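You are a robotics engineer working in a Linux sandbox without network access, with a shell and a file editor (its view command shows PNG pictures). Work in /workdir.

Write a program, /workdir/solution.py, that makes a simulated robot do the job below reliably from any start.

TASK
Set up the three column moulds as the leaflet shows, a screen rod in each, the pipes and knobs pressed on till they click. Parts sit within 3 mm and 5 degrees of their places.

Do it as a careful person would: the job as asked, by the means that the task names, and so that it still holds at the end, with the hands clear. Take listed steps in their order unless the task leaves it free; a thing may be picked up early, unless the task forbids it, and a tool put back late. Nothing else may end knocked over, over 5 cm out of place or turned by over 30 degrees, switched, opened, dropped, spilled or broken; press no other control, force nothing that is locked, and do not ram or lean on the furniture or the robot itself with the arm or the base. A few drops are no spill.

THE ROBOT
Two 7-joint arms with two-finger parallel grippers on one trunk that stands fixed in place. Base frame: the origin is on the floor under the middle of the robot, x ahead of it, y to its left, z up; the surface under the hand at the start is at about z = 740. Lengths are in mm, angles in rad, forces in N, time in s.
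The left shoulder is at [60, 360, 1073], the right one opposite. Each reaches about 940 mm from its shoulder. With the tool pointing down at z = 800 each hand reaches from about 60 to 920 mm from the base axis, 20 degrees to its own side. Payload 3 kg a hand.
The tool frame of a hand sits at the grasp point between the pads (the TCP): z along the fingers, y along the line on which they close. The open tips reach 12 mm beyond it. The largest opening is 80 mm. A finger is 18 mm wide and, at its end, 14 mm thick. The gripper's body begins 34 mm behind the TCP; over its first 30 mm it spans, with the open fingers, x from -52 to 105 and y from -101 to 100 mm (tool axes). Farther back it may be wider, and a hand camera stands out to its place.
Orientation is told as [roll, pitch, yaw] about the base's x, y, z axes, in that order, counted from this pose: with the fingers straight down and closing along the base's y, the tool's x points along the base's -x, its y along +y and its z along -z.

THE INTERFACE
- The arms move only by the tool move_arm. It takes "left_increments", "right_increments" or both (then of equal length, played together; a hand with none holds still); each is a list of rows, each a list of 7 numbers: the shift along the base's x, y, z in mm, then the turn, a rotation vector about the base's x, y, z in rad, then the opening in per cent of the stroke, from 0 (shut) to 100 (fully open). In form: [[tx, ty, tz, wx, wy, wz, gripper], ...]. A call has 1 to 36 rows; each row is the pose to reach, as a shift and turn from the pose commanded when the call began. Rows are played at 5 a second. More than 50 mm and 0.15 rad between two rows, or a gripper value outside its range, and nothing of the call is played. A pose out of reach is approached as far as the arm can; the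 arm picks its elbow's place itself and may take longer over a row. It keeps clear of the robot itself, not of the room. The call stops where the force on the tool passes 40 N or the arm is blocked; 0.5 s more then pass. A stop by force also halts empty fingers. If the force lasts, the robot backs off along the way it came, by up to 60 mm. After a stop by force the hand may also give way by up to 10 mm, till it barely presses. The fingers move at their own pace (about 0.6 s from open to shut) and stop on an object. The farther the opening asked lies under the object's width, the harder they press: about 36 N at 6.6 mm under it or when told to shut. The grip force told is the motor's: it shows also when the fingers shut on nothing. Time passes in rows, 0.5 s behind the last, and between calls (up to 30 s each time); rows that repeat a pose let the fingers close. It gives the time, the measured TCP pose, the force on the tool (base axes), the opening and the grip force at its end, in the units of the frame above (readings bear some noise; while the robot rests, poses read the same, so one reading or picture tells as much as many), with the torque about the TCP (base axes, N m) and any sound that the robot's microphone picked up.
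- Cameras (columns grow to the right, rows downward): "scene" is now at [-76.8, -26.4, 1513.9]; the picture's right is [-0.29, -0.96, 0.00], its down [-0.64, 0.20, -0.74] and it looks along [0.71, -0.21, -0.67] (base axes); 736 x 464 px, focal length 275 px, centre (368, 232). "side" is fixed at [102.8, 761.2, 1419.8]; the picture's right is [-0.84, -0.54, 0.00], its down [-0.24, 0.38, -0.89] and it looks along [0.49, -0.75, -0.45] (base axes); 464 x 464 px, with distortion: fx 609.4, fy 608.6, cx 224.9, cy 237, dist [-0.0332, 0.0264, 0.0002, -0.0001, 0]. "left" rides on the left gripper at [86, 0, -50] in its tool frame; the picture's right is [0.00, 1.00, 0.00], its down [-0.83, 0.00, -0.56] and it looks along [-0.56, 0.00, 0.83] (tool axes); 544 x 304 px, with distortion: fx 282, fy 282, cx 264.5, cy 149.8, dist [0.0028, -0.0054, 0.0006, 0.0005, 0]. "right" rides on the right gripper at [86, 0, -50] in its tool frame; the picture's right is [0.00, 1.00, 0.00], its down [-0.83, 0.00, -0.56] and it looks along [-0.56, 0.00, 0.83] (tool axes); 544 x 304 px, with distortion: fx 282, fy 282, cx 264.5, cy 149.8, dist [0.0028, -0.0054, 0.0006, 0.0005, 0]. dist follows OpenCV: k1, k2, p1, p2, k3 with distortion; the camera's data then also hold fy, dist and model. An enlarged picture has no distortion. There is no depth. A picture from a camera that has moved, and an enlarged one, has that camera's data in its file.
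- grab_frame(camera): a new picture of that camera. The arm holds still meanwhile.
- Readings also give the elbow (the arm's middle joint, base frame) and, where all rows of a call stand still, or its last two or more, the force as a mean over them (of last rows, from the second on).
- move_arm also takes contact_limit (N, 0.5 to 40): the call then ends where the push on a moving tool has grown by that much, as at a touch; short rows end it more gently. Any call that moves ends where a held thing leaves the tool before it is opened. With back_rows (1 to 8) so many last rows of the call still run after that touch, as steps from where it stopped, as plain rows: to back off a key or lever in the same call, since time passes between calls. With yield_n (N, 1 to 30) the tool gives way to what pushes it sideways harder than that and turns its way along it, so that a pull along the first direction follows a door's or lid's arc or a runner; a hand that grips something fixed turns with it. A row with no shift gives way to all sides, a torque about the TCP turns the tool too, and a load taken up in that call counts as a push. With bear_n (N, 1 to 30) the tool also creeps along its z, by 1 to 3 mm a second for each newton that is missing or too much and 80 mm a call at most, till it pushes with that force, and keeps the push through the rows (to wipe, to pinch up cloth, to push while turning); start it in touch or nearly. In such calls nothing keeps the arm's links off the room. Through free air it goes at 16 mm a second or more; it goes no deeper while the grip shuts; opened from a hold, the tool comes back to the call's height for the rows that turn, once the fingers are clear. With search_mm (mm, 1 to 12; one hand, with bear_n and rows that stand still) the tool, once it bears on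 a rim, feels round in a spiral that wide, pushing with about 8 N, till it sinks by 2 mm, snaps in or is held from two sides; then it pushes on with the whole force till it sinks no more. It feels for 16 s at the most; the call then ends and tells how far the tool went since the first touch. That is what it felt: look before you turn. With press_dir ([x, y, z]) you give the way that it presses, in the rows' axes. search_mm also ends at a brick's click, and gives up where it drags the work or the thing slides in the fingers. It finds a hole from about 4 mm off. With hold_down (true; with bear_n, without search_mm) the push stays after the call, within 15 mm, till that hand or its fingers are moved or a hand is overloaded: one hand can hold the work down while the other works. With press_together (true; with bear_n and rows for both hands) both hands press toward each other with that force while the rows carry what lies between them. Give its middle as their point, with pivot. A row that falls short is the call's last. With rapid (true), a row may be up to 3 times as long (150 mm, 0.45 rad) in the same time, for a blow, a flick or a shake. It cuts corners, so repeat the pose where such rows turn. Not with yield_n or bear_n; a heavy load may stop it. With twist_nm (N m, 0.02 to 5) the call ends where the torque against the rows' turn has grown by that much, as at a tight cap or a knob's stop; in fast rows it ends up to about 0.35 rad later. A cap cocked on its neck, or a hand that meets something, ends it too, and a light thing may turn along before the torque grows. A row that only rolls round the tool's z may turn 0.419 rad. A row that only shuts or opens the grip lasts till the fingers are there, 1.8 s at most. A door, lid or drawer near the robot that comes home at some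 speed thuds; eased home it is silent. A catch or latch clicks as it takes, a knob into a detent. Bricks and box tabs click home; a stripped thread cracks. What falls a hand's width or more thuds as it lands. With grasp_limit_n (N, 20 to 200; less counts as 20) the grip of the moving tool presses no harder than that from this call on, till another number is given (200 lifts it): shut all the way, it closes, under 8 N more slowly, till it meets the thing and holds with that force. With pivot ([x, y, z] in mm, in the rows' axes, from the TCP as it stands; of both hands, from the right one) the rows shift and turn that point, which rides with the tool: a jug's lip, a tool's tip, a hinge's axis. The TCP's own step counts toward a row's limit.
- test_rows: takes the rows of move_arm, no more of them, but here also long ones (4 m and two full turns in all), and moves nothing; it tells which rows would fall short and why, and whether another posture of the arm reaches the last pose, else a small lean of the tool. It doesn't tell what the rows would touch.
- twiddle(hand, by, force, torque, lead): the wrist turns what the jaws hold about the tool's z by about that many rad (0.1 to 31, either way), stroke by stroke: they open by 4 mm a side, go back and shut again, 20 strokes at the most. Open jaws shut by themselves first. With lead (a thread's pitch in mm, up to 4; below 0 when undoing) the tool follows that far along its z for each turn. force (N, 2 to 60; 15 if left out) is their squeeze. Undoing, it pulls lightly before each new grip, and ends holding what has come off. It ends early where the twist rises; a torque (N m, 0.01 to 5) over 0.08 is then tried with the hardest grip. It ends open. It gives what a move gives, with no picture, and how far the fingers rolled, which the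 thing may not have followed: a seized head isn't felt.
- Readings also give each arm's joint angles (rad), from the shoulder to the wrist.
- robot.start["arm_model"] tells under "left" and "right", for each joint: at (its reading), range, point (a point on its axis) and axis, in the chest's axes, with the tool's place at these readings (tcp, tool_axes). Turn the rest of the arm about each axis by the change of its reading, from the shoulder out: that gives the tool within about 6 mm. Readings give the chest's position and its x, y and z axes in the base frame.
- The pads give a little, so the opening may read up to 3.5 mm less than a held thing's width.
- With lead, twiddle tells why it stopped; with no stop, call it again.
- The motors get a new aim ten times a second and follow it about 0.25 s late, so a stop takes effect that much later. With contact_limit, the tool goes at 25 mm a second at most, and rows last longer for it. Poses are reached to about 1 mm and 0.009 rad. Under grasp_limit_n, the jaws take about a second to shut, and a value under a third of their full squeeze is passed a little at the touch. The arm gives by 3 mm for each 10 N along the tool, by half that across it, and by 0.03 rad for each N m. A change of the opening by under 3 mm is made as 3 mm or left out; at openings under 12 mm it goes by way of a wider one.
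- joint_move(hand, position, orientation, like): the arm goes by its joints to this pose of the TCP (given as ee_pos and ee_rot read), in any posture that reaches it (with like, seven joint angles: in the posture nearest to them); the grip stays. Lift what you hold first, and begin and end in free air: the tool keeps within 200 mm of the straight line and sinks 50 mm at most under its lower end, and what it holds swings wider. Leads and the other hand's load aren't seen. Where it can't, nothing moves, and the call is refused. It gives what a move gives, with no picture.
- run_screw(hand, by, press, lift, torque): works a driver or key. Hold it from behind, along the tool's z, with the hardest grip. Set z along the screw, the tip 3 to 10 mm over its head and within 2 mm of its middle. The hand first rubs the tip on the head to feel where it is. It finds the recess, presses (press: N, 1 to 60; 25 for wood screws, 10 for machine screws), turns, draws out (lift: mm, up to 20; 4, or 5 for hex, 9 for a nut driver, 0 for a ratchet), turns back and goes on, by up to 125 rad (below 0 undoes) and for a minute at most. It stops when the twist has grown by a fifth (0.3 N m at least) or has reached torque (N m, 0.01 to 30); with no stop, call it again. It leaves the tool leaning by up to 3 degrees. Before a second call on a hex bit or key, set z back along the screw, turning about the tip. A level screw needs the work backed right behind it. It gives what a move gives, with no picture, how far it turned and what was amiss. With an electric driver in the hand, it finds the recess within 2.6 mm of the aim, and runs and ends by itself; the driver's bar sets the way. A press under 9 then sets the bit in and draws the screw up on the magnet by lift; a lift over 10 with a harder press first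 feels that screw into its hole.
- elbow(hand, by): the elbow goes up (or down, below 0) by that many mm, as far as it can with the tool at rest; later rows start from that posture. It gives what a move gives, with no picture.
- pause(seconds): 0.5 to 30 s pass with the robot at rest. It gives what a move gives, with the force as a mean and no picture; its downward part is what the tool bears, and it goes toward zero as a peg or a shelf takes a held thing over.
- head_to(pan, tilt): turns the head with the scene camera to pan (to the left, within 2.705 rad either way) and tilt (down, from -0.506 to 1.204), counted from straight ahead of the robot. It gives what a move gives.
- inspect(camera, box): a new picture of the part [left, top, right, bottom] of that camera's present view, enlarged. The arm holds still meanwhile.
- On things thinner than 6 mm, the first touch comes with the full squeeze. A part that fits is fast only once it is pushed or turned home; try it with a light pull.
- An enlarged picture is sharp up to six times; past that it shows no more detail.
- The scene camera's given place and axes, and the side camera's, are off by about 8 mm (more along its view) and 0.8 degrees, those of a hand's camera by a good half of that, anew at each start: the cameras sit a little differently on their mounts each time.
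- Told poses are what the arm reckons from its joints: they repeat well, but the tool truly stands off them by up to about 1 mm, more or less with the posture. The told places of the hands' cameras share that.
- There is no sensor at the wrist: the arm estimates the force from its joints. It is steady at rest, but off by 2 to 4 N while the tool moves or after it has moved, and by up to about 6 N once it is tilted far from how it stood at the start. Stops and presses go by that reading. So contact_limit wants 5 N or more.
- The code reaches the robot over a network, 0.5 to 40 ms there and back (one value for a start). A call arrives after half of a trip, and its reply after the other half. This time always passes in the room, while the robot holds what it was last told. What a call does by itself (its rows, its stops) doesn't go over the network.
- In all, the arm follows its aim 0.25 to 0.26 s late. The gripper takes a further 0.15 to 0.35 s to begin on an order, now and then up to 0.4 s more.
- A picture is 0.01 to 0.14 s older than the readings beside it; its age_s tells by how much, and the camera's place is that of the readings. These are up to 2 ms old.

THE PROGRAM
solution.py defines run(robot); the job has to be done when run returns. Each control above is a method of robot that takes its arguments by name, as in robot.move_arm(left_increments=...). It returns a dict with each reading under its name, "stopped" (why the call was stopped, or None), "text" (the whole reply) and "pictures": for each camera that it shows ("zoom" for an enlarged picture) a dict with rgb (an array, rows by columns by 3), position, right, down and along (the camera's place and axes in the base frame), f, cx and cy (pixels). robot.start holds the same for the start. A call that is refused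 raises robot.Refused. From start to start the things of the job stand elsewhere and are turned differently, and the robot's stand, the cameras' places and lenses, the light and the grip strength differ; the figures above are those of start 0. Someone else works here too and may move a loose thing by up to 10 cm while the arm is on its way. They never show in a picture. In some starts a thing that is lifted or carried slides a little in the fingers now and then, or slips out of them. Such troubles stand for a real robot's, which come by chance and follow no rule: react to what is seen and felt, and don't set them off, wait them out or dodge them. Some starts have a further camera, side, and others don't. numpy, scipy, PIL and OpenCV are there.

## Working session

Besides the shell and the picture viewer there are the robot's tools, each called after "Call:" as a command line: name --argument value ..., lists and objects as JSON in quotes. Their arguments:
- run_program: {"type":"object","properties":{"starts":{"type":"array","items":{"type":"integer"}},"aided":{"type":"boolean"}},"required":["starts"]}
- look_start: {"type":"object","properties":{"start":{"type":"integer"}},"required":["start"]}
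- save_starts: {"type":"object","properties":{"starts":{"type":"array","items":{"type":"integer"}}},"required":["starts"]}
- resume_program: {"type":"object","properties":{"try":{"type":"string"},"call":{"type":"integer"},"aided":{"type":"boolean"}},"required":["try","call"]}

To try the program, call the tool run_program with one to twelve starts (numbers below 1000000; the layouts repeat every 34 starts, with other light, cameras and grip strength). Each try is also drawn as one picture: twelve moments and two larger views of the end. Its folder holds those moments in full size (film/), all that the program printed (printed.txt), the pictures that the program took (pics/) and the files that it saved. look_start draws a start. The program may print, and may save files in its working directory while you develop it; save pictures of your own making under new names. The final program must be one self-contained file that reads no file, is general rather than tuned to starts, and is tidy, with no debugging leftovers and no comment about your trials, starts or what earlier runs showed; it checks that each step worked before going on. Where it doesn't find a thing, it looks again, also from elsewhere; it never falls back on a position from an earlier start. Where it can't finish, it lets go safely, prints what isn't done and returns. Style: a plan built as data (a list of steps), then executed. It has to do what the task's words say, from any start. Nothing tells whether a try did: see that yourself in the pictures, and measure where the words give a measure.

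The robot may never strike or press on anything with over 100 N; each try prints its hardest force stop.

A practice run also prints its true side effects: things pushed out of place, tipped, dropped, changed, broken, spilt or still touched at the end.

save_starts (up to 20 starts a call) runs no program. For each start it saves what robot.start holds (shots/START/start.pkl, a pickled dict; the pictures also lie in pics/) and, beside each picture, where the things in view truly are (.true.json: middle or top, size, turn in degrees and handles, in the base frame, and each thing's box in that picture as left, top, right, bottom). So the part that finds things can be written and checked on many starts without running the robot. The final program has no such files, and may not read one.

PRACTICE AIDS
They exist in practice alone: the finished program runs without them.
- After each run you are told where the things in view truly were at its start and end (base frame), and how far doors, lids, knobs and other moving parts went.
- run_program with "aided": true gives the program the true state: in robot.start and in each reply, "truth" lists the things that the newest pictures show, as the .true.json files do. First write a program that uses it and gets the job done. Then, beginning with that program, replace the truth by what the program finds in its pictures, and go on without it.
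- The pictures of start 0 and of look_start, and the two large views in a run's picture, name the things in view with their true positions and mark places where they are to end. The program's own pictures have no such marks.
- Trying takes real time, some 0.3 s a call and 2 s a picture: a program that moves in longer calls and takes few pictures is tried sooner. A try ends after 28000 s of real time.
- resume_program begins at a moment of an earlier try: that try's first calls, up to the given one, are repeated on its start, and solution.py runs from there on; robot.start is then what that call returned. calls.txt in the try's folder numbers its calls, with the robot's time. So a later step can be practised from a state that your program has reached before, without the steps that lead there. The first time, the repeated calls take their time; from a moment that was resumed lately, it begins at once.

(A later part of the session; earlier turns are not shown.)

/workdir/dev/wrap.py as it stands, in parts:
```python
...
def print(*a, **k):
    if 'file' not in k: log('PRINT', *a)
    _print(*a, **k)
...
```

Call:
run_program --starts '[350,351,352,353,354,355,356,357,358,359,360,361]'

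```text
start 350: the program ran to its end; ended at 568 s after 369 calls; force stops 0; side effects: none; picture: runs/067_start350/film.png
truly, at the start (base frame, mm): foot bung middle [630.0, 16.0, 757.0], turned -69.0 degrees; flower screen rod middle [611.0, -507.0, 811.0], turned -104.0 degrees; guide lid middle [752.0, -692.0, 750.0], turned -95.0 degrees; foot bung middle [724.0, -31.0, 757.0], turned -88.0 degrees; flower screen rod middle [640.0, -438.0, 811.0], turned -109.0 degrees; guide lid middle [655.0, -600.0, 750.0], turned -60.0 degrees; foot bung middle [868.0, 18.0, 757.0], turned -82.0 degrees; flower screen rod middle [756.0, -501.0, 811.0], turned -104.0 degrees; guide lid middle [833.0, -630.0, 750.0], turned -111.0 degrees; pipe yoke middle [723.0, -308.0, 745.0], turned -89.0 degrees; mould pipe middle [612.0, -98.0, 795.0], turned 6.0 degrees; pull knob middle [589.0, -265.0, 751.0], turned -24.0 degrees; mould pipe middle [735.0, -109.0, 795.0], turned -16.0 degrees; pull knob middle [645.0, -233.0, 751.0], turned -12.0 degrees; mould pipe middle [869.0, -63.0, 795.0], turned -32.0 degrees; pull knob middle [622.0, -329.0, 751.0], turned 17.0 degrees
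truly, at the end (base frame, mm): foot bung middle [825.0, -231.0, 765.0], turned -70.0 degrees; flower screen rod middle [824.0, -389.0, 853.0], turned -88.0 degrees; guide lid middle [824.0, -389.0, 882.0], turned -70.0 degrees; foot bung middle [825.0, -310.0, 765.0], turned -44.0 degrees; flower screen rod middle [824.0, -310.0, 853.0], turned -122.0 degrees; guide lid middle [824.0, -310.0, 882.0], turned -65.0 degrees; foot bung middle [825.0, -390.0, 765.0], turned -156.0 degrees; flower screen rod middle [824.0, -231.0, 853.0], turned -103.0 degrees; guide lid middle [824.0, -231.0, 882.0], turned -62.0 degrees; pipe yoke middle [824.0, -311.0, 835.0], turned -90.0 degrees; mould pipe middle [825.0, -231.0, 825.0], turned 35.0 degrees; pull knob middle [824.0, -389.0, 923.0], turned -31.0 degrees; mould pipe middle [825.0, -310.0, 825.0], turned 39.0 degrees; pull knob middle [824.0, -231.0, 923.0], turned -18.0 degrees; mould pipe middle [825.0, -390.0, 825.0], turned 15.0 degrees; pull knob middle [824.0, -310.0, 923.0], turned 36.0 degrees
Trying again, as a part is not where it was.

start 351: the program ran to its end; ended at 532 s after 362 calls; force stops 0; side effects: none; picture: runs/067_start351/film.png
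truly, at the start (base frame, mm): foot bung middle [636.0, 33.0, 757.0], turned -92.0 degrees; flower screen rod middle [612.0, -456.0, 811.0], turned -69.0 degrees; guide lid middle [654.0, -614.0, 750.0], turned -90.0 degrees; foot bung middle [738.0, -11.0, 757.0], turned -93.0 degrees; flower screen rod middle [716.0, -515.0, 811.0], turned -100.0 degrees; guide lid middle [731.0, -635.0, 750.0], turned -94.0 degrees; foot bung middle [869.0, -6.0, 757.0], turned -109.0 degrees; flower screen rod middle [846.0, -482.0, 811.0], turned -109.0 degrees; guide lid middle [817.0, -659.0, 750.0], turned -107.0 degrees; pipe yoke middle [739.0, -312.0, 745.0], turned -80.0 degrees; mould pipe middle [595.0, -133.0, 795.0], turned -1.0 degrees; pull knob middle [609.0, -233.0, 751.0], turned -16.0 degrees; mould pipe middle [670.0, -107.0, 795.0], turned 16.0 degrees; pull knob middle [653.0, -240.0, 751.0], turned -1.0 degrees; mould pipe middle [882.0, -104.0, 795.0], turned 3.0 degrees; pull knob middle [645.0, -363.0, 751.0], turned -21.0 degrees
truly, at the end (base frame, mm): foot bung middle [825.0, -230.0, 765.0], turned -101.0 degrees; flower screen rod middle [824.0, -231.0, 853.0], turned -54.0 degrees; guide lid middle [825.0, -390.0, 882.0], turned -147.0 degrees; foot bung middle [825.0, -310.0, 765.0], turned -153.0 degrees; flower screen rod middle [824.0, -311.0, 853.0], turned -84.0 degrees; guide lid middle [825.0, -231.0, 882.0], turned -77.0 degrees; foot bung middle [825.0, -390.0, 765.0], turned -100.0 degrees; flower screen rod middle [825.0, -391.0, 853.0], turned -51.0 degrees; guide lid middle [825.0, -311.0, 882.0], turned -36.0 degrees; pipe yoke middle [824.0, -311.0, 835.0], turned -90.0 degrees; mould pipe middle [825.0, -230.0, 825.0],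 turned 30.0 degrees; pull knob middle [825.0, -391.0, 923.0], turned -31.0 degrees; mould pipe middle [825.0, -310.0, 825.0], turned 54.0 degrees; pull knob middle [824.0, -311.0, 923.0], turned 17.0 degrees; mould pipe middle [825.0, -390.0, 825.0], turned 36.0 degrees; pull knob middle [824.0, -231.0, 923.0], turned -11.0 degrees

start 352: the program ran to its end; ended at 551 s after 364 calls; force stops 0; side effects: none; picture: runs/067_start352/film.png
truly, at the start (base frame, mm): foot bung middle [618.0, -22.0, 757.0], turned -80.0 degrees; flower screen rod middle [608.0, -476.0, 811.0], turned -97.0 degrees; guide lid middle [651.0, -609.0, 750.0], turned -110.0 degrees; foot bung middle [757.0, 13.0, 757.0], turned -87.0 degrees; flower screen rod middle [759.0, -531.0, 811.0], turned -75.0 degrees; guide lid middle [745.0, -634.0, 750.0], turned -79.0 degrees; foot bung middle [836.0, 17.0, 757.0], turned -100.0 degrees; flower screen rod middle [826.0, -532.0, 811.0], turned -98.0 degrees; guide lid middle [834.0, -654.0, 750.0], turned -81.0 degrees; pipe yoke middle [726.0, -325.0, 745.0], turned -101.0 degrees; mould pipe middle [602.0, -158.0, 795.0], turned 23.0 degrees; pull knob middle [596.0, -229.0, 751.0], turned 8.0 degrees; mould pipe middle [704.0, -82.0, 795.0], turned 29.0 degrees; pull knob middle [593.0, -422.0, 751.0], turned 1.0 degrees; mould pipe middle [813.0, -71.0, 795.0], turned 11.0 degrees; pull knob middle [605.0, -349.0, 751.0], turned -24.0 degrees
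truly, at the end (base frame, mm): foot bung middle [826.0, -230.0, 765.0], turned 42.0 degrees; flower screen rod middle [825.0, -231.0, 853.0], turned -82.0 degrees; guide lid middle [826.0, -309.0, 882.0], turned -138.0 degrees; foot bung middle [825.0, -310.0, 765.0], turned -140.0 degrees; flower screen rod middle [825.0, -309.0, 853.0], turned -59.0 degrees; guide lid middle [825.0, -390.0, 882.0], turned -56.0 degrees; foot bung middle [826.0, -390.0, 765.0], turned 137.0 degrees; flower screen rod middle [825.0, -390.0, 853.0], turned -67.0 degrees; guide lid middle [826.0, -230.0, 882.0], turned -26.0 degrees; pipe yoke middle [825.0, -310.0, 835.0], turned -90.0 degrees; mould pipe middle [826.0, -390.0, 825.0], turned -34.0 degrees; pull knob middle [825.0, -231.0, 923.0], turned -1.0 degrees; mould pipe middle [825.0, -310.0, 825.0], turned 67.0 degrees; pull knob middle [825.0, -390.0, 923.0], turned 4.0 degrees; mould pipe middle [826.0, -230.0, 825.0], turned 14.0 degrees; pull knob middle [825.0, -309.0, 923.0], turned -61.0 degrees
Trying again, as a part is not where it was.

start 353: the program ran to its end; ended at 525 s after 350 calls; force stops 0; side effects: none; picture: runs/067_start353/film.png
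truly, at the start (base frame, mm): foot bung middle [607.0, 0.0, 757.0], turned -82.0 degrees; flower screen rod middle [611.0, -457.0, 811.0], turned -59.0 degrees; guide lid middle [641.0, -665.0, 750.0], turned -90.0 degrees; foot bung middle [689.0, 22.0, 757.0], turned -81.0 degrees; flower screen rod middle [717.0, -493.0, 811.0], turned -91.0 degrees; guide lid middle [755.0, -588.0, 750.0], turned -82.0 degrees; foot bung middle [831.0, -8.0, 757.0], turned -123.0 degrees; flower screen rod middle [808.0, -490.0, 811.0], turned -105.0 degrees; guide lid middle [832.0, -656.0, 750.0], turned -88.0 degrees; pipe yoke middle [712.0, -313.0, 745.0], turned -89.0 degrees; mould pipe middle [624.0, -147.0, 795.0], turned 9.0 degrees; pull knob middle [685.0, -134.0, 751.0], turned 23.0 degrees; mould pipe middle [749.0, -115.0, 795.0], turned 1.0 degrees; pull knob middle [610.0, -295.0, 751.0], turned -9.0 degrees; mould pipe middle [828.0, -124.0, 795.0], turned 0.0 degrees; pull knob middle [604.0, -342.0, 751.0], turned 31.0 degrees
truly, at the end (base frame, mm): foot bung middle [825.0, -230.0, 765.0], turned -91.0 degrees; flower screen rod middle [824.0, -231.0, 853.0], turned -44.0 degrees; guide lid middle [825.0, -390.0, 882.0], turned -78.0 degrees; foot bung middle [825.0, -311.0, 765.0], turned -104.0 degrees; flower screen rod middle [824.0, -310.0, 853.0], turned -73.0 degrees; guide lid middle [825.0, -310.0, 882.0], turned -31.0 degrees; foot bung middle [825.0, -390.0, 765.0], turned -154.0 degrees; flower screen rod middle [824.0, -390.0, 853.0], turned -166.0 degrees; guide lid middle [825.0, -230.0, 882.0], turned -51.0 degrees; pipe yoke middle [825.0, -311.0, 835.0], turned -90.0 degrees; mould pipe middle [825.0, -230.0, 825.0], turned 49.0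 degrees; pull knob middle [824.0, -231.0, 923.0], turned 15.0 degrees; mould pipe middle [825.0, -311.0, 825.0], turned 54.0 degrees; pull knob middle [824.0, -310.0, 923.0], turned -77.0 degrees; mould pipe middle [825.0, -390.0, 825.0], turned -10.0 degrees; pull knob middle [824.0, -390.0, 923.0], turned 32.0 degrees

start 354: the program ran to its end; ended at 547 s after 360 calls; force stops 0; side effects: none; picture: runs/067_start354/film.png
truly, at the start (base frame, mm): foot bung middle [604.0, -1.0, 757.0], turned -91.0 degrees; flower screen rod middle [634.0, -522.0, 811.0], turned -98.0 degrees; guide lid middle [615.0, -607.0, 750.0], turned -64.0 degrees; foot bung middle [714.0, -24.0, 757.0], turned -82.0 degrees; flower screen rod middle [735.0, -520.0, 811.0], turned -90.0 degrees; guide lid middle [735.0, -603.0, 750.0], turned -114.0 degrees; foot bung middle [869.0, 22.0, 757.0], turned -63.0 degrees; flower screen rod middle [820.0, -483.0, 811.0], turned -113.0 degrees; guide lid middle [824.0, -630.0, 750.0], turned -68.0 degrees; pipe yoke middle [703.0, -337.0, 745.0], turned -101.0 degrees; mould pipe middle [601.0, -150.0, 795.0], turned 6.0 degrees; pull knob middle [611.0, -229.0, 751.0], turned -12.0 degrees; mould pipe middle [692.0, -127.0, 795.0], turned -5.0 degrees; pull knob middle [582.0, -314.0, 751.0], turned -7.0 degrees; mould pipe middle [840.0, -114.0, 795.0], turned 6.0 degrees; pull knob middle [595.0, -437.0, 751.0], turned -25.0 degrees
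truly, at the end (base frame, mm): foot bung middle [825.0, -231.0, 765.0], turned -83.0 degrees; flower screen rod middle [824.0, -231.0, 853.0], turned -74.0 degrees; guide lid middle [824.0, -391.0, 882.0], turned -122.0 degrees; foot bung middle [824.0, -311.0, 765.0], turned -166.0 degrees; flower screen rod middle [824.0, -311.0, 853.0], turned -74.0 degrees; guide lid middle [824.0, -311.0, 882.0], turned -118.0 degrees; foot bung middle [824.0, -391.0, 765.0], turned -140.0 degrees; flower screen rod middle [824.0, -391.0, 853.0], turned -22.0 degrees; guide lid middle [825.0, -231.0, 882.0], turned -53.0 degrees; pipe yoke middle [825.0, -311.0, 835.0], turned -90.0 degrees; mould pipe middle [825.0, -231.0, 825.0], turned 38.0 degrees; pull knob middle [824.0, -231.0, 923.0], turned -19.0 degrees; mould pipe middle [824.0, -311.0, 825.0], turned 35.0 degrees; pull knob middle [824.0, -391.0, 923.0], turned -12.0 degrees; mould pipe middle [824.0, -391.0, 825.0], turned 14.0 degrees; pull knob middle [824.0, -311.0, 923.0], turned -17.0 degrees

start 355: the program ran to its end; ended at 607 s after 400 calls; force stops 0; side effects: none; picture: runs/067_start355/film.png
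truly, at the start (base frame, mm): foot bung middle [613.0, 1.0, 757.0], turned -87.0 degrees; flower screen rod middle [643.0, -505.0, 811.0], turned -107.0 degrees; guide lid middle [634.0, -591.0, 750.0], turned -77.0 degrees; foot bung middle [743.0, -6.0, 757.0], turned -72.0 degrees; flower screen rod middle [734.0, -492.0, 811.0], turned -95.0 degrees; guide lid middle [724.0, -646.0, 750.0], turned -66.0 degrees; foot bung middle [840.0, 18.0, 757.0], turned -92.0 degrees; flower screen rod middle [809.0, -511.0, 811.0], turned -70.0 degrees; guide lid middle [829.0, -623.0, 750.0], turned -65.0 degrees; pipe yoke middle [742.0, -312.0, 745.0], turned -90.0 degrees; mould pipe middle [618.0, -190.0, 795.0], turned -17.0 degrees; pull knob middle [646.0, -261.0, 751.0], turned 5.0 degrees; mould pipe middle [718.0, -119.0, 795.0], turned 21.0 degrees; pull knob middle [589.0, -266.0, 751.0], turned 12.0 degrees; mould pipe middle [869.0, -90.0, 795.0], turned -13.0 degrees; pull knob middle [595.0, -314.0, 751.0], turned -26.0 degrees
truly, at the end (base frame, mm): foot bung middle [824.0, -229.0, 765.0], turned -74.0 degrees; flower screen rod middle [823.0, -230.0, 853.0], turned -94.0 degrees; guide lid middle [824.0, -389.0, 882.0], turned -139.0 degrees; foot bung middle [824.0, -310.0, 765.0], turned -148.0 degrees; flower screen rod middle [824.0, -311.0, 853.0], turned -87.0 degrees; guide lid middle [824.0, -230.0, 882.0], turned -41.0 degrees; foot bung middle [825.0, -389.0, 765.0], turned -121.0 degrees; flower screen rod middle [824.0, -389.0, 853.0], turned -24.0 degrees; guide lid middle [824.0, -310.0, 882.0], turned -15.0 degrees; pipe yoke middle [825.0, -310.0, 835.0], turned -90.0 degrees; mould pipe middle [824.0, -310.0, 825.0], turned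 23.0 degrees; pull knob middle [823.0, -230.0, 923.0], turned 6.0 degrees; mould pipe middle [824.0, -229.0, 825.0], turned 52.0 degrees; pull knob middle [824.0, -311.0, 923.0], turned -63.0 degrees; mould pipe middle [825.0, -389.0, 825.0], turned 66.0 degrees; pull knob middle [824.0, -389.0, 923.0], turned -35.0 degrees
Trying again, as a part is not where it was.
Trying again, as the bung left the fingers.

start 356: the program ran to its end; ended at 628 s after 420 calls; force stops 0; side effects: none; picture: runs/067_start356/film.png
truly, at the start (base frame, mm): foot bung middle [655.0, 12.0, 757.0], turned -71.0 degrees; flower screen rod middle [626.0, -460.0, 811.0], turned -110.0 degrees; guide lid middle [637.0, -630.0, 750.0], turned -107.0 degrees; foot bung middle [736.0, 25.0, 757.0], turned -92.0 degrees; flower screen rod middle [689.0, -527.0, 811.0], turned -93.0 degrees; guide lid middle [747.0, -600.0, 750.0], turned -97.0 degrees; foot bung middle [874.0, -1.0, 757.0], turned -104.0 degrees; flower screen rod middle [857.0, -520.0, 811.0], turned -92.0 degrees; guide lid middle [852.0, -611.0, 750.0], turned -104.0 degrees; pipe yoke middle [740.0, -321.0, 745.0], turned -84.0 degrees; mould pipe middle [621.0, -72.0, 795.0], turned -8.0 degrees; pull knob middle [598.0, -263.0, 751.0], turned 21.0 degrees; mould pipe middle [712.0, -103.0, 795.0], turned 18.0 degrees; pull knob middle [663.0, -329.0, 751.0], turned -15.0 degrees; mould pipe middle [804.0, -105.0, 795.0], turned -30.0 degrees; pull knob middle [594.0, -335.0, 751.0], turned -24.0 degrees
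truly, at the end (base frame, mm): foot bung middle [825.0, -310.0, 765.0], turned 43.0 degrees; flower screen rod middle [824.0, -231.0, 853.0], turned -94.0 degrees; guide lid middle [824.0, -231.0, 882.0], turned -108.0 degrees; foot bung middle [825.0, -231.0, 765.0], turned -119.0 degrees; flower screen rod middle [824.0, -311.0, 853.0], turned -70.0 degrees; guide lid middle [824.0, -311.0, 882.0], turned -62.0 degrees; foot bung middle [824.0, -390.0, 765.0], turned 128.0 degrees; flower screen rod middle [824.0, -390.0, 853.0], turned -57.0 degrees; guide lid middle [824.0, -390.0, 882.0], turned -120.0 degrees; pipe yoke middle [824.0, -311.0, 835.0], turned -90.0 degrees; mould pipe middle [825.0, -231.0, 825.0], turned 12.0 degrees; pull knob middle [824.0, -311.0, 923.0], turned -18.0 degrees; mould pipe middle [825.0, -310.0, 825.0], turned 62.0 degrees; pull knob middle [824.0, -231.0, 923.0], turned -10.0 degrees; mould pipe middle [824.0, -390.0, 825.0], turned -70.0 degrees; pull knob middle [824.0, -390.0, 923.0], turned -27.0 degrees
Trying again, as the pipe left the fingers.
Trying again, as the pipe left the fingers.
Trying again, as the lid left the fingers.

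start 357: the program ran to its end; ended at 540 s after 356 calls; force stops 0; side effects: none; picture: runs/067_start357/film.png
truly, at the start (base frame, mm): foot bung middle [603.0, -22.0, 757.0], turned -78.0 degrees; flower screen rod middle [618.0, -471.0, 811.0], turned -68.0 degrees; guide lid middle [747.0, -693.0, 750.0], turned -74.0 degrees; foot bung middle [734.0, -11.0, 757.0], turned -88.0 degrees; flower screen rod middle [708.0, -523.0, 811.0], turned -90.0 degrees; guide lid middle [753.0, -592.0, 750.0], turned -86.0 degrees; foot bung middle [815.0, 20.0, 757.0], turned -96.0 degrees; flower screen rod middle [862.0, -514.0, 811.0], turned -96.0 degrees; guide lid middle [855.0, -623.0, 750.0], turned -102.0 degrees; pipe yoke middle [705.0, -333.0, 745.0], turned -87.0 degrees; mould pipe middle [622.0, -136.0, 795.0], turned 29.0 degrees; pull knob middle [615.0, -234.0, 751.0], turned 24.0 degrees; mould pipe middle [725.0, -96.0, 795.0], turned 11.0 degrees; pull knob middle [601.0, -322.0, 751.0], turned -5.0 degrees; mould pipe middle [813.0, -128.0, 795.0], turned -35.0 degrees; pull knob middle [611.0, -394.0, 751.0], turned 27.0 degrees
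truly, at the end (base frame, mm): foot bung middle [825.0, -231.0, 765.0], turned -5.0 degrees; flower screen rod middle [824.0, -231.0, 853.0], turned -49.0 degrees; guide lid middle [824.0, -311.0, 882.0], turned 24.0 degrees; foot bung middle [825.0, -311.0, 765.0], turned 9.0 degrees; flower screen rod middle [824.0, -311.0, 853.0], turned -74.0 degrees; guide lid middle [825.0, -231.0, 882.0], turned -89.0 degrees; foot bung middle [825.0, -390.0, 765.0], turned -117.0 degrees; flower screen rod middle [824.0, -390.0, 853.0], turned -74.0 degrees; guide lid middle [825.0, -390.0, 882.0], turned -130.0 degrees; pipe yoke middle [825.0, -311.0, 835.0], turned -90.0 degrees; mould pipe middle [825.0, -231.0, 825.0], turned 61.0 degrees; pull knob middle [824.0, -231.0, 923.0], turned 13.0 degrees; mould pipe middle [825.0, -311.0, 825.0], turned 47.0 degrees; pull knob middle [824.0, -389.0, 923.0], turned -7.0 degrees; mould pipe middle [825.0, -390.0, 825.0], turned -52.0 degrees; pull knob middle [824.0, -311.0, 923.0], turned 73.0 degrees

start 358: the program ran to its end; ended at 494 s after 342 calls; force stops 0; side effects: none; picture: runs/067_start358/film.png
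truly, at the start (base frame, mm): foot bung middle [605.0, 15.0, 757.0], turned -102.0 degrees; flower screen rod middle [665.0, -487.0, 811.0], turned -116.0 degrees; guide lid middle [607.0, -611.0, 750.0], turned -105.0 degrees; foot bung middle [693.0, 2.0, 757.0], turned -78.0 degrees; flower screen rod middle [756.0, -514.0, 811.0], turned -60.0 degrees; guide lid middle [700.0, -617.0, 750.0], turned -88.0 degrees; foot bung middle [797.0, -10.0, 757.0], turned -57.0 degrees; flower screen rod middle [881.0, -563.0, 811.0], turned -101.0 degrees; guide lid middle [807.0, -597.0, 750.0], turned -104.0 degrees; pipe yoke middle [740.0, -295.0, 745.0], turned -83.0 degrees; mould pipe middle [598.0, -139.0, 795.0], turned 9.0 degrees; pull knob middle [621.0, -199.0, 751.0], turned 11.0 degrees; mould pipe middle [703.0, -100.0, 795.0], turned 28.0 degrees; pull knob middle [624.0, -246.0, 751.0], turned 3.0 degrees; mould pipe middle [879.0, -117.0, 795.0], turned -20.0 degrees; pull knob middle [641.0, -415.0, 751.0], turned 4.0 degrees
truly, at the end (base frame, mm): foot bung middle [826.0, -231.0, 765.0], turned -58.0 degrees; flower screen rod middle [826.0, -231.0, 853.0], turned -101.0 degrees; guide lid middle [825.0, -389.0, 882.0], turned -156.0 degrees; foot bung middle [825.0, -310.0, 765.0], turned -93.0 degrees; flower screen rod middle [825.0, -310.0, 853.0], turned -68.0 degrees; guide lid middle [826.0, -230.0, 882.0], turned -90.0 degrees; foot bung middle [825.0, -389.0, 765.0], turned 175.0 degrees; flower screen rod middle [824.0, -389.0, 853.0], turned -91.0 degrees; guide lid middle [825.0, -310.0, 882.0], turned -51.0 degrees; pipe yoke middle [825.0, -311.0, 835.0], turned -90.0 degrees; mould pipe middle [825.0, -310.0, 825.0], turned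 33.0 degrees; pull knob middle [825.0, -310.0, 923.0], turned -66.0 degrees; mould pipe middle [826.0, -231.0, 825.0], turned 46.0 degrees; pull knob middle [824.0, -389.0, 923.0], turned -16.0 degrees; mould pipe middle [825.0, -389.0, 825.0], turned 39.0 degrees; pull knob middle [826.0, -231.0, 923.0], turned 17.0 degrees

start 359: the program ran to its end; ended at 599 s after 402 calls; force stops 0; side effects: none; picture: runs/067_start359/film.png
truly, at the start (base frame, mm): foot bung middle [617.0, 26.0, 757.0], turned -62.0 degrees; flower screen rod middle [624.0, -449.0, 811.0], turned -93.0 degrees; guide lid middle [641.0, -595.0, 750.0], turned -98.0 degrees; foot bung middle [716.0, 10.0, 757.0], turned -59.0 degrees; flower screen rod middle [750.0, -525.0, 811.0], turned -113.0 degrees; guide lid middle [730.0, -609.0, 750.0], turned -102.0 degrees; foot bung middle [861.0, 11.0, 757.0], turned -117.0 degrees; flower screen rod middle [841.0, -511.0, 811.0], turned -83.0 degrees; guide lid middle [837.0, -658.0, 750.0], turned -69.0 degrees; pipe yoke middle [702.0, -338.0, 745.0], turned -90.0 degrees; mould pipe middle [619.0, -141.0, 795.0], turned -22.0 degrees; pull knob middle [621.0, -262.0, 751.0], turned 13.0 degrees; mould pipe middle [701.0, -113.0, 795.0], turned -1.0 degrees; pull knob middle [592.0, -221.0, 751.0], turned 6.0 degrees; mould pipe middle [773.0, -80.0, 795.0], turned 2.0 degrees; pull knob middle [608.0, -350.0, 751.0], turned 14.0 degrees
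truly, at the end (base frame, mm): foot bung middle [825.0, -231.0, 765.0], turned -53.0 degrees; flower screen rod middle [825.0, -231.0, 853.0], turned -78.0 degrees; guide lid middle [825.0, -311.0, 882.0], turned -106.0 degrees; foot bung middle [825.0, -311.0, 765.0], turned 54.0 degrees; flower screen rod middle [825.0, -311.0, 853.0], turned -105.0 degrees; guide lid middle [825.0, -231.0, 882.0], turned -99.0 degrees; foot bung middle [825.0, -390.0, 765.0], turned 115.0 degrees; flower screen rod middle [825.0, -389.0, 853.0], turned -55.0 degrees; guide lid middle [825.0, -389.0, 882.0], turned -73.0 degrees; pipe yoke middle [825.0, -310.0, 835.0], turned -90.0 degrees; mould pipe middle [825.0, -390.0, 825.0], turned -78.0 degrees; pull knob middle [825.0, -311.0, 923.0], turned 63.0 degrees; mould pipe middle [825.0, -311.0, 825.0], turned 38.0 degrees; pull knob middle [825.0, -389.0, 923.0], turned -8.0 degrees; mould pipe middle [825.0, -231.0, 825.0], turned 47.0 degrees; pull knob middle [825.0, -231.0, 923.0], turned 22.0 degrees
Trying again, as the lid left the fingers.
Trying again, as the lid left the fingers.

start 360: the program ran to its end; ended at 574 s after 372 calls; force stops 0; side effects: none; picture: runs/067_start360/film.png
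truly, at the start (base frame, mm): foot bung middle [655.0, -13.0, 757.0], turned -69.0 degrees; flower screen rod middle [626.0, -433.0, 811.0], turned -83.0 degrees; guide lid middle [612.0, -648.0, 750.0], turned -114.0 degrees; foot bung middle [750.0, 2.0, 757.0], turned -88.0 degrees; flower screen rod middle [714.0, -520.0, 811.0], turned -91.0 degrees; guide lid middle [726.0, -619.0, 750.0], turned -105.0 degrees; foot bung middle [853.0, 34.0, 757.0], turned -95.0 degrees; flower screen rod middle [846.0, -486.0, 811.0], turned -82.0 degrees; guide lid middle [842.0, -620.0, 750.0], turned -83.0 degrees; pipe yoke middle [741.0, -287.0, 745.0], turned -88.0 degrees; mould pipe middle [630.0, -190.0, 795.0], turned 3.0 degrees; pull knob middle [658.0, -347.0, 751.0], turned 13.0 degrees; mould pipe middle [666.0, -97.0, 795.0], turned 20.0 degrees; pull knob middle [653.0, -249.0, 751.0], turned 2.0 degrees; mould pipe middle [835.0, -106.0, 795.0], turned 27.0 degrees; pull knob middle [592.0, -355.0, 751.0], turned -22.0 degrees
truly, at the end (base frame, mm): foot bung middle [825.0, -311.0, 765.0], turned -93.0 degrees; flower screen rod middle [825.0, -231.0, 853.0], turned -68.0 degrees; guide lid middle [825.0, -390.0, 882.0], turned -54.0 degrees; foot bung middle [825.0, -230.0, 765.0], turned -126.0 degrees; flower screen rod middle [824.0, -311.0, 853.0], turned -69.0 degrees; guide lid middle [825.0, -231.0, 882.0], turned -118.0 degrees; foot bung middle [825.0, -391.0, 765.0], turned 136.0 degrees; flower screen rod middle [824.0, -390.0, 853.0], turned -36.0 degrees; guide lid middle [825.0, -311.0, 882.0], turned -30.0 degrees; pipe yoke middle [825.0, -311.0, 835.0], turned -90.0 degrees; mould pipe middle [825.0, -311.0, 825.0], turned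 45.0 degrees; pull knob middle [825.0, -231.0, 923.0], turned 21.0 degrees; mould pipe middle [825.0, -230.0, 825.0], turned 46.0 degrees; pull knob middle [824.0, -311.0, 923.0], turned -11.0 degrees; mould pipe middle [825.0, -391.0, 825.0], turned 34.0 degrees; pull knob middle [825.0, -390.0, 923.0], turned -22.0 degrees
Trying again, as a part is not where it was.

start 361: the program ran to its end; ended at 528 s after 344 calls; force stops 0; side effects: none; picture: runs/067_start361/film.png
truly, at the start (base frame, mm): foot bung middle [633.0, 10.0, 757.0], turned -70.0 degrees; flower screen rod middle [609.0, -478.0, 811.0], turned -81.0 degrees; guide lid middle [621.0, -585.0, 750.0], turned -90.0 degrees; foot bung middle [746.0, -23.0, 757.0], turned -82.0 degrees; flower screen rod middle [765.0, -519.0, 811.0], turned -88.0 degrees; guide lid middle [705.0, -595.0, 750.0], turned -73.0 degrees; foot bung middle [873.0, 8.0, 757.0], turned -68.0 degrees; flower screen rod middle [873.0, -474.0, 811.0], turned -100.0 degrees; guide lid middle [878.0, -633.0, 750.0], turned -78.0 degrees; pipe yoke middle [692.0, -315.0, 745.0], turned -94.0 degrees; mould pipe middle [617.0, -101.0, 795.0], turned -24.0 degrees; pull knob middle [610.0, -187.0, 751.0], turned 9.0 degrees; mould pipe middle [711.0, -104.0, 795.0], turned 9.0 degrees; pull knob middle [597.0, -301.0, 751.0], turned 6.0 degrees; mould pipe middle [823.0, -120.0, 795.0], turned 24.0 degrees; pull knob middle [603.0, -375.0, 751.0], turned 5.0 degrees
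truly, at the end (base frame, mm): foot bung middle [825.0, -230.0, 765.0], turned -41.0 degrees; flower screen rod middle [825.0, -231.0, 853.0], turned -60.0 degrees; guide lid middle [826.0, -310.0, 882.0], turned -106.0 degrees; foot bung middle [825.0, -310.0, 765.0], turned 32.0 degrees; flower screen rod middle [825.0, -311.0, 853.0], turned -96.0 degrees; guide lid middle [825.0, -230.0, 882.0], turned -66.0 degrees; foot bung middle [825.0, -390.0, 765.0], turned -119.0 degrees; flower screen rod middle [824.0, -390.0, 853.0], turned -76.0 degrees; guide lid middle [825.0, -390.0, 882.0], turned -109.0 degrees; pipe yoke middle [825.0, -310.0, 835.0], turned -90.0 degrees; mould pipe middle [825.0, -230.0, 825.0], turned -2.0 degrees; pull knob middle [825.0, -231.0, 923.0], turned 0.0 degrees; mould pipe middle [825.0, -310.0, 825.0], turned 39.0 degrees; pull knob middle [825.0, -311.0, 923.0], turned -34.0 degrees; mould pipe middle [825.0, -390.0, 825.0], turned 13.0 degrees; pull knob middle [824.0, -390.0, 923.0], turned 11.0 degrees
```

View /workdir/runs/067_start356/film.png

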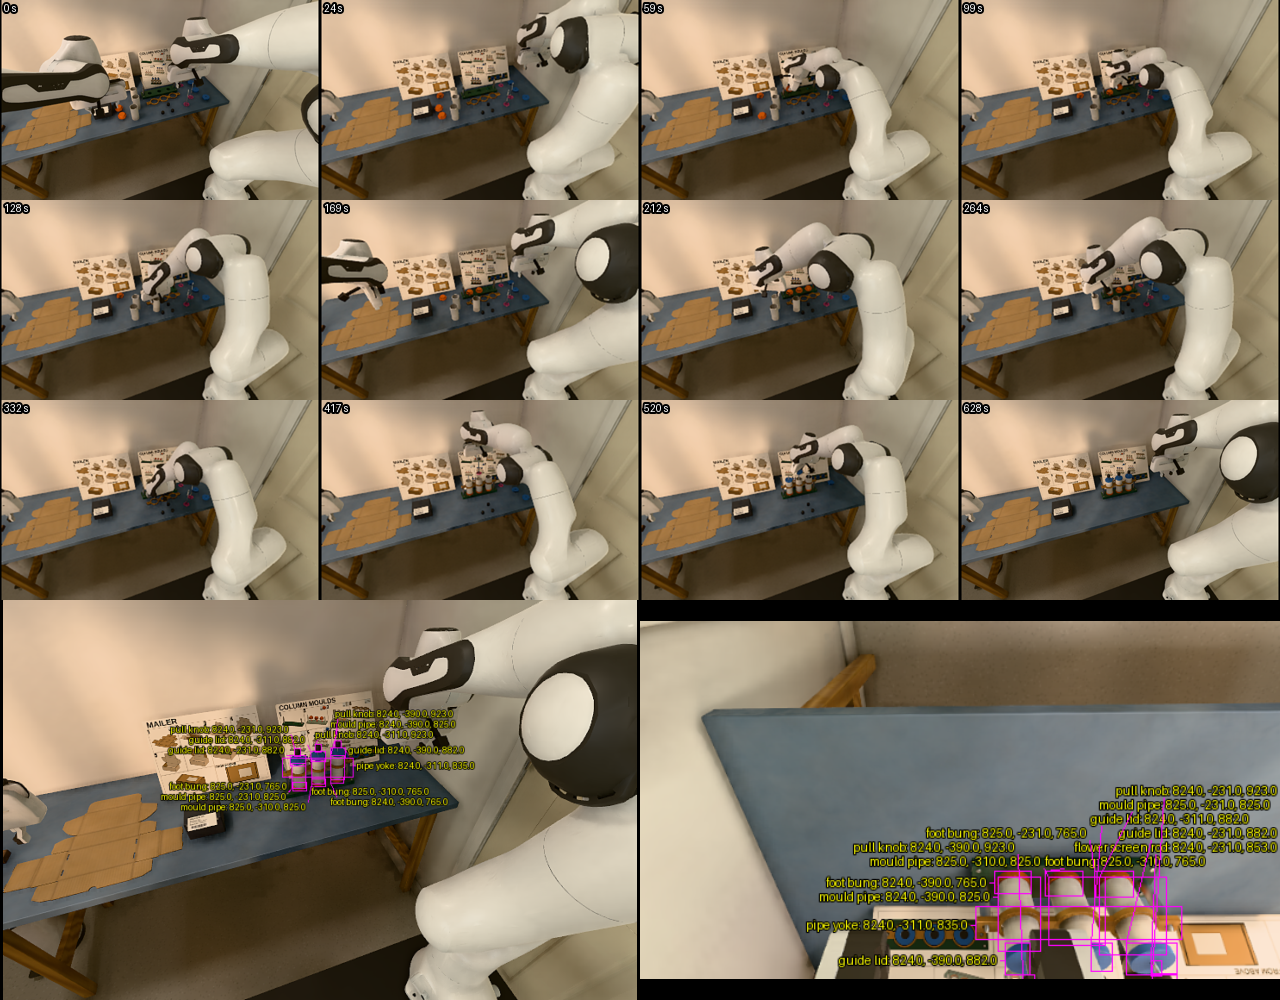

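```bash
cd /workdir; md5sum solution.py final_067.py runs/067_start361/solution.py; ls runs/067_start356/film | tail -5; grep -c "" solution.py; grep -n -i "open(\|pickle\|truth\|debug\|trial run\|start [0-9]\|imwrite\|import " solution.py; grep -n "#" solution.py | grep -v "# --" | cut -c1-140; python - <<'E'
import ast,re
s=open('solution.py').read(); t=ast.parse(s)
names=set()
for n in ast.walk(t):
    if isinstance(n,(ast.FunctionDef,ast.ClassDef)): names.add(n.name)
for n in t.body:
    if isinstance(n,ast.Assign):
        for x in ast.walk(n.targets[0]):
            if isinstance(x,ast.Name): names.add(x.id)
    if isinstance(n,(ast.Import,ast.ImportFrom)):
        for a in n.names: names.add(a.asname or a.name)
print('used once:',[n for n in names if len(re.findall(r'\b'+n+r'\b',s))<2])
E
```

```text
5a8b52366014aa072957feee048df73b  solution.py
5a8b52366014aa072957feee048df73b  final_067.py
5a8b52366014aa072957feee048df73b  runs/067_start361/solution.py
07_264s.png
08_332s.png
09_417s.png
10_520s.png
11_628s.png
1824
7:from collections import Counter, namedtuple
8:from contextlib import suppress
9:from itertools import islice, product, takewhile
11:import cv2
12:import numpy as np
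13:from numpy.linalg import inv, norm
14:from scipy import ndimage
15:from scipy.spatial import ConvexHull, cKDTree
16:from scipy.spatial.transform import Rotation
109:# Colours, told by log red/green (a), log blue/green (b) and log brightness (v), all counted
110:# from the colour of the bench.
123:# A way to hold a part: the width between the pads, the gap left on each side before closing,
124:# the least height of the finger tips above the part's foot, the place along the part, the turn
125:# of the hand, how far the fingers stay short of the middle, and whether the part can be set in
126:# its place when held so.
159:# A rim is a circle, the side of it that is brighter (1 inside, -1 outside), and the way it faces.
770:# The hand's body, a block on its side and its camera, as boxes in the tool frame.
779:# Hands and loads cross the bench this high above it, over the tallest loose part.
818:        # The bias makes the hand's readings agree with the told place of its camera.
1104:# One carry: the part, taken at `source` by an arm whose tool has the pose `grip` in the part's
1105:# frame, and brought to `goal`, which is either its place or a free spot on the bench.
1256:                # A lying part is raised most easily when its top points to the shoulder.
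1387:# A step sets one part at `y` along the base, with its foot `seat` above the base's foot. The part
1388:# slides in over the last `entry` mm, round or into its `guide`; it is let go `drop` above its
1389:# seat, after being pressed on if it `snaps`.
1398:# Tool poses as x, y, z, yaw and lean: in the robot's frame to park and to find the base, and from
1399:# the base's foot to calibrate a camera and to look over the bench.
1411:# Where a part is aimed, along the hand's x and y, after each time that it would not go in.
1413:# The yoke's way over the pipes' rims: toward the robot, along the base, height and tilt.
used once: ['run']
```

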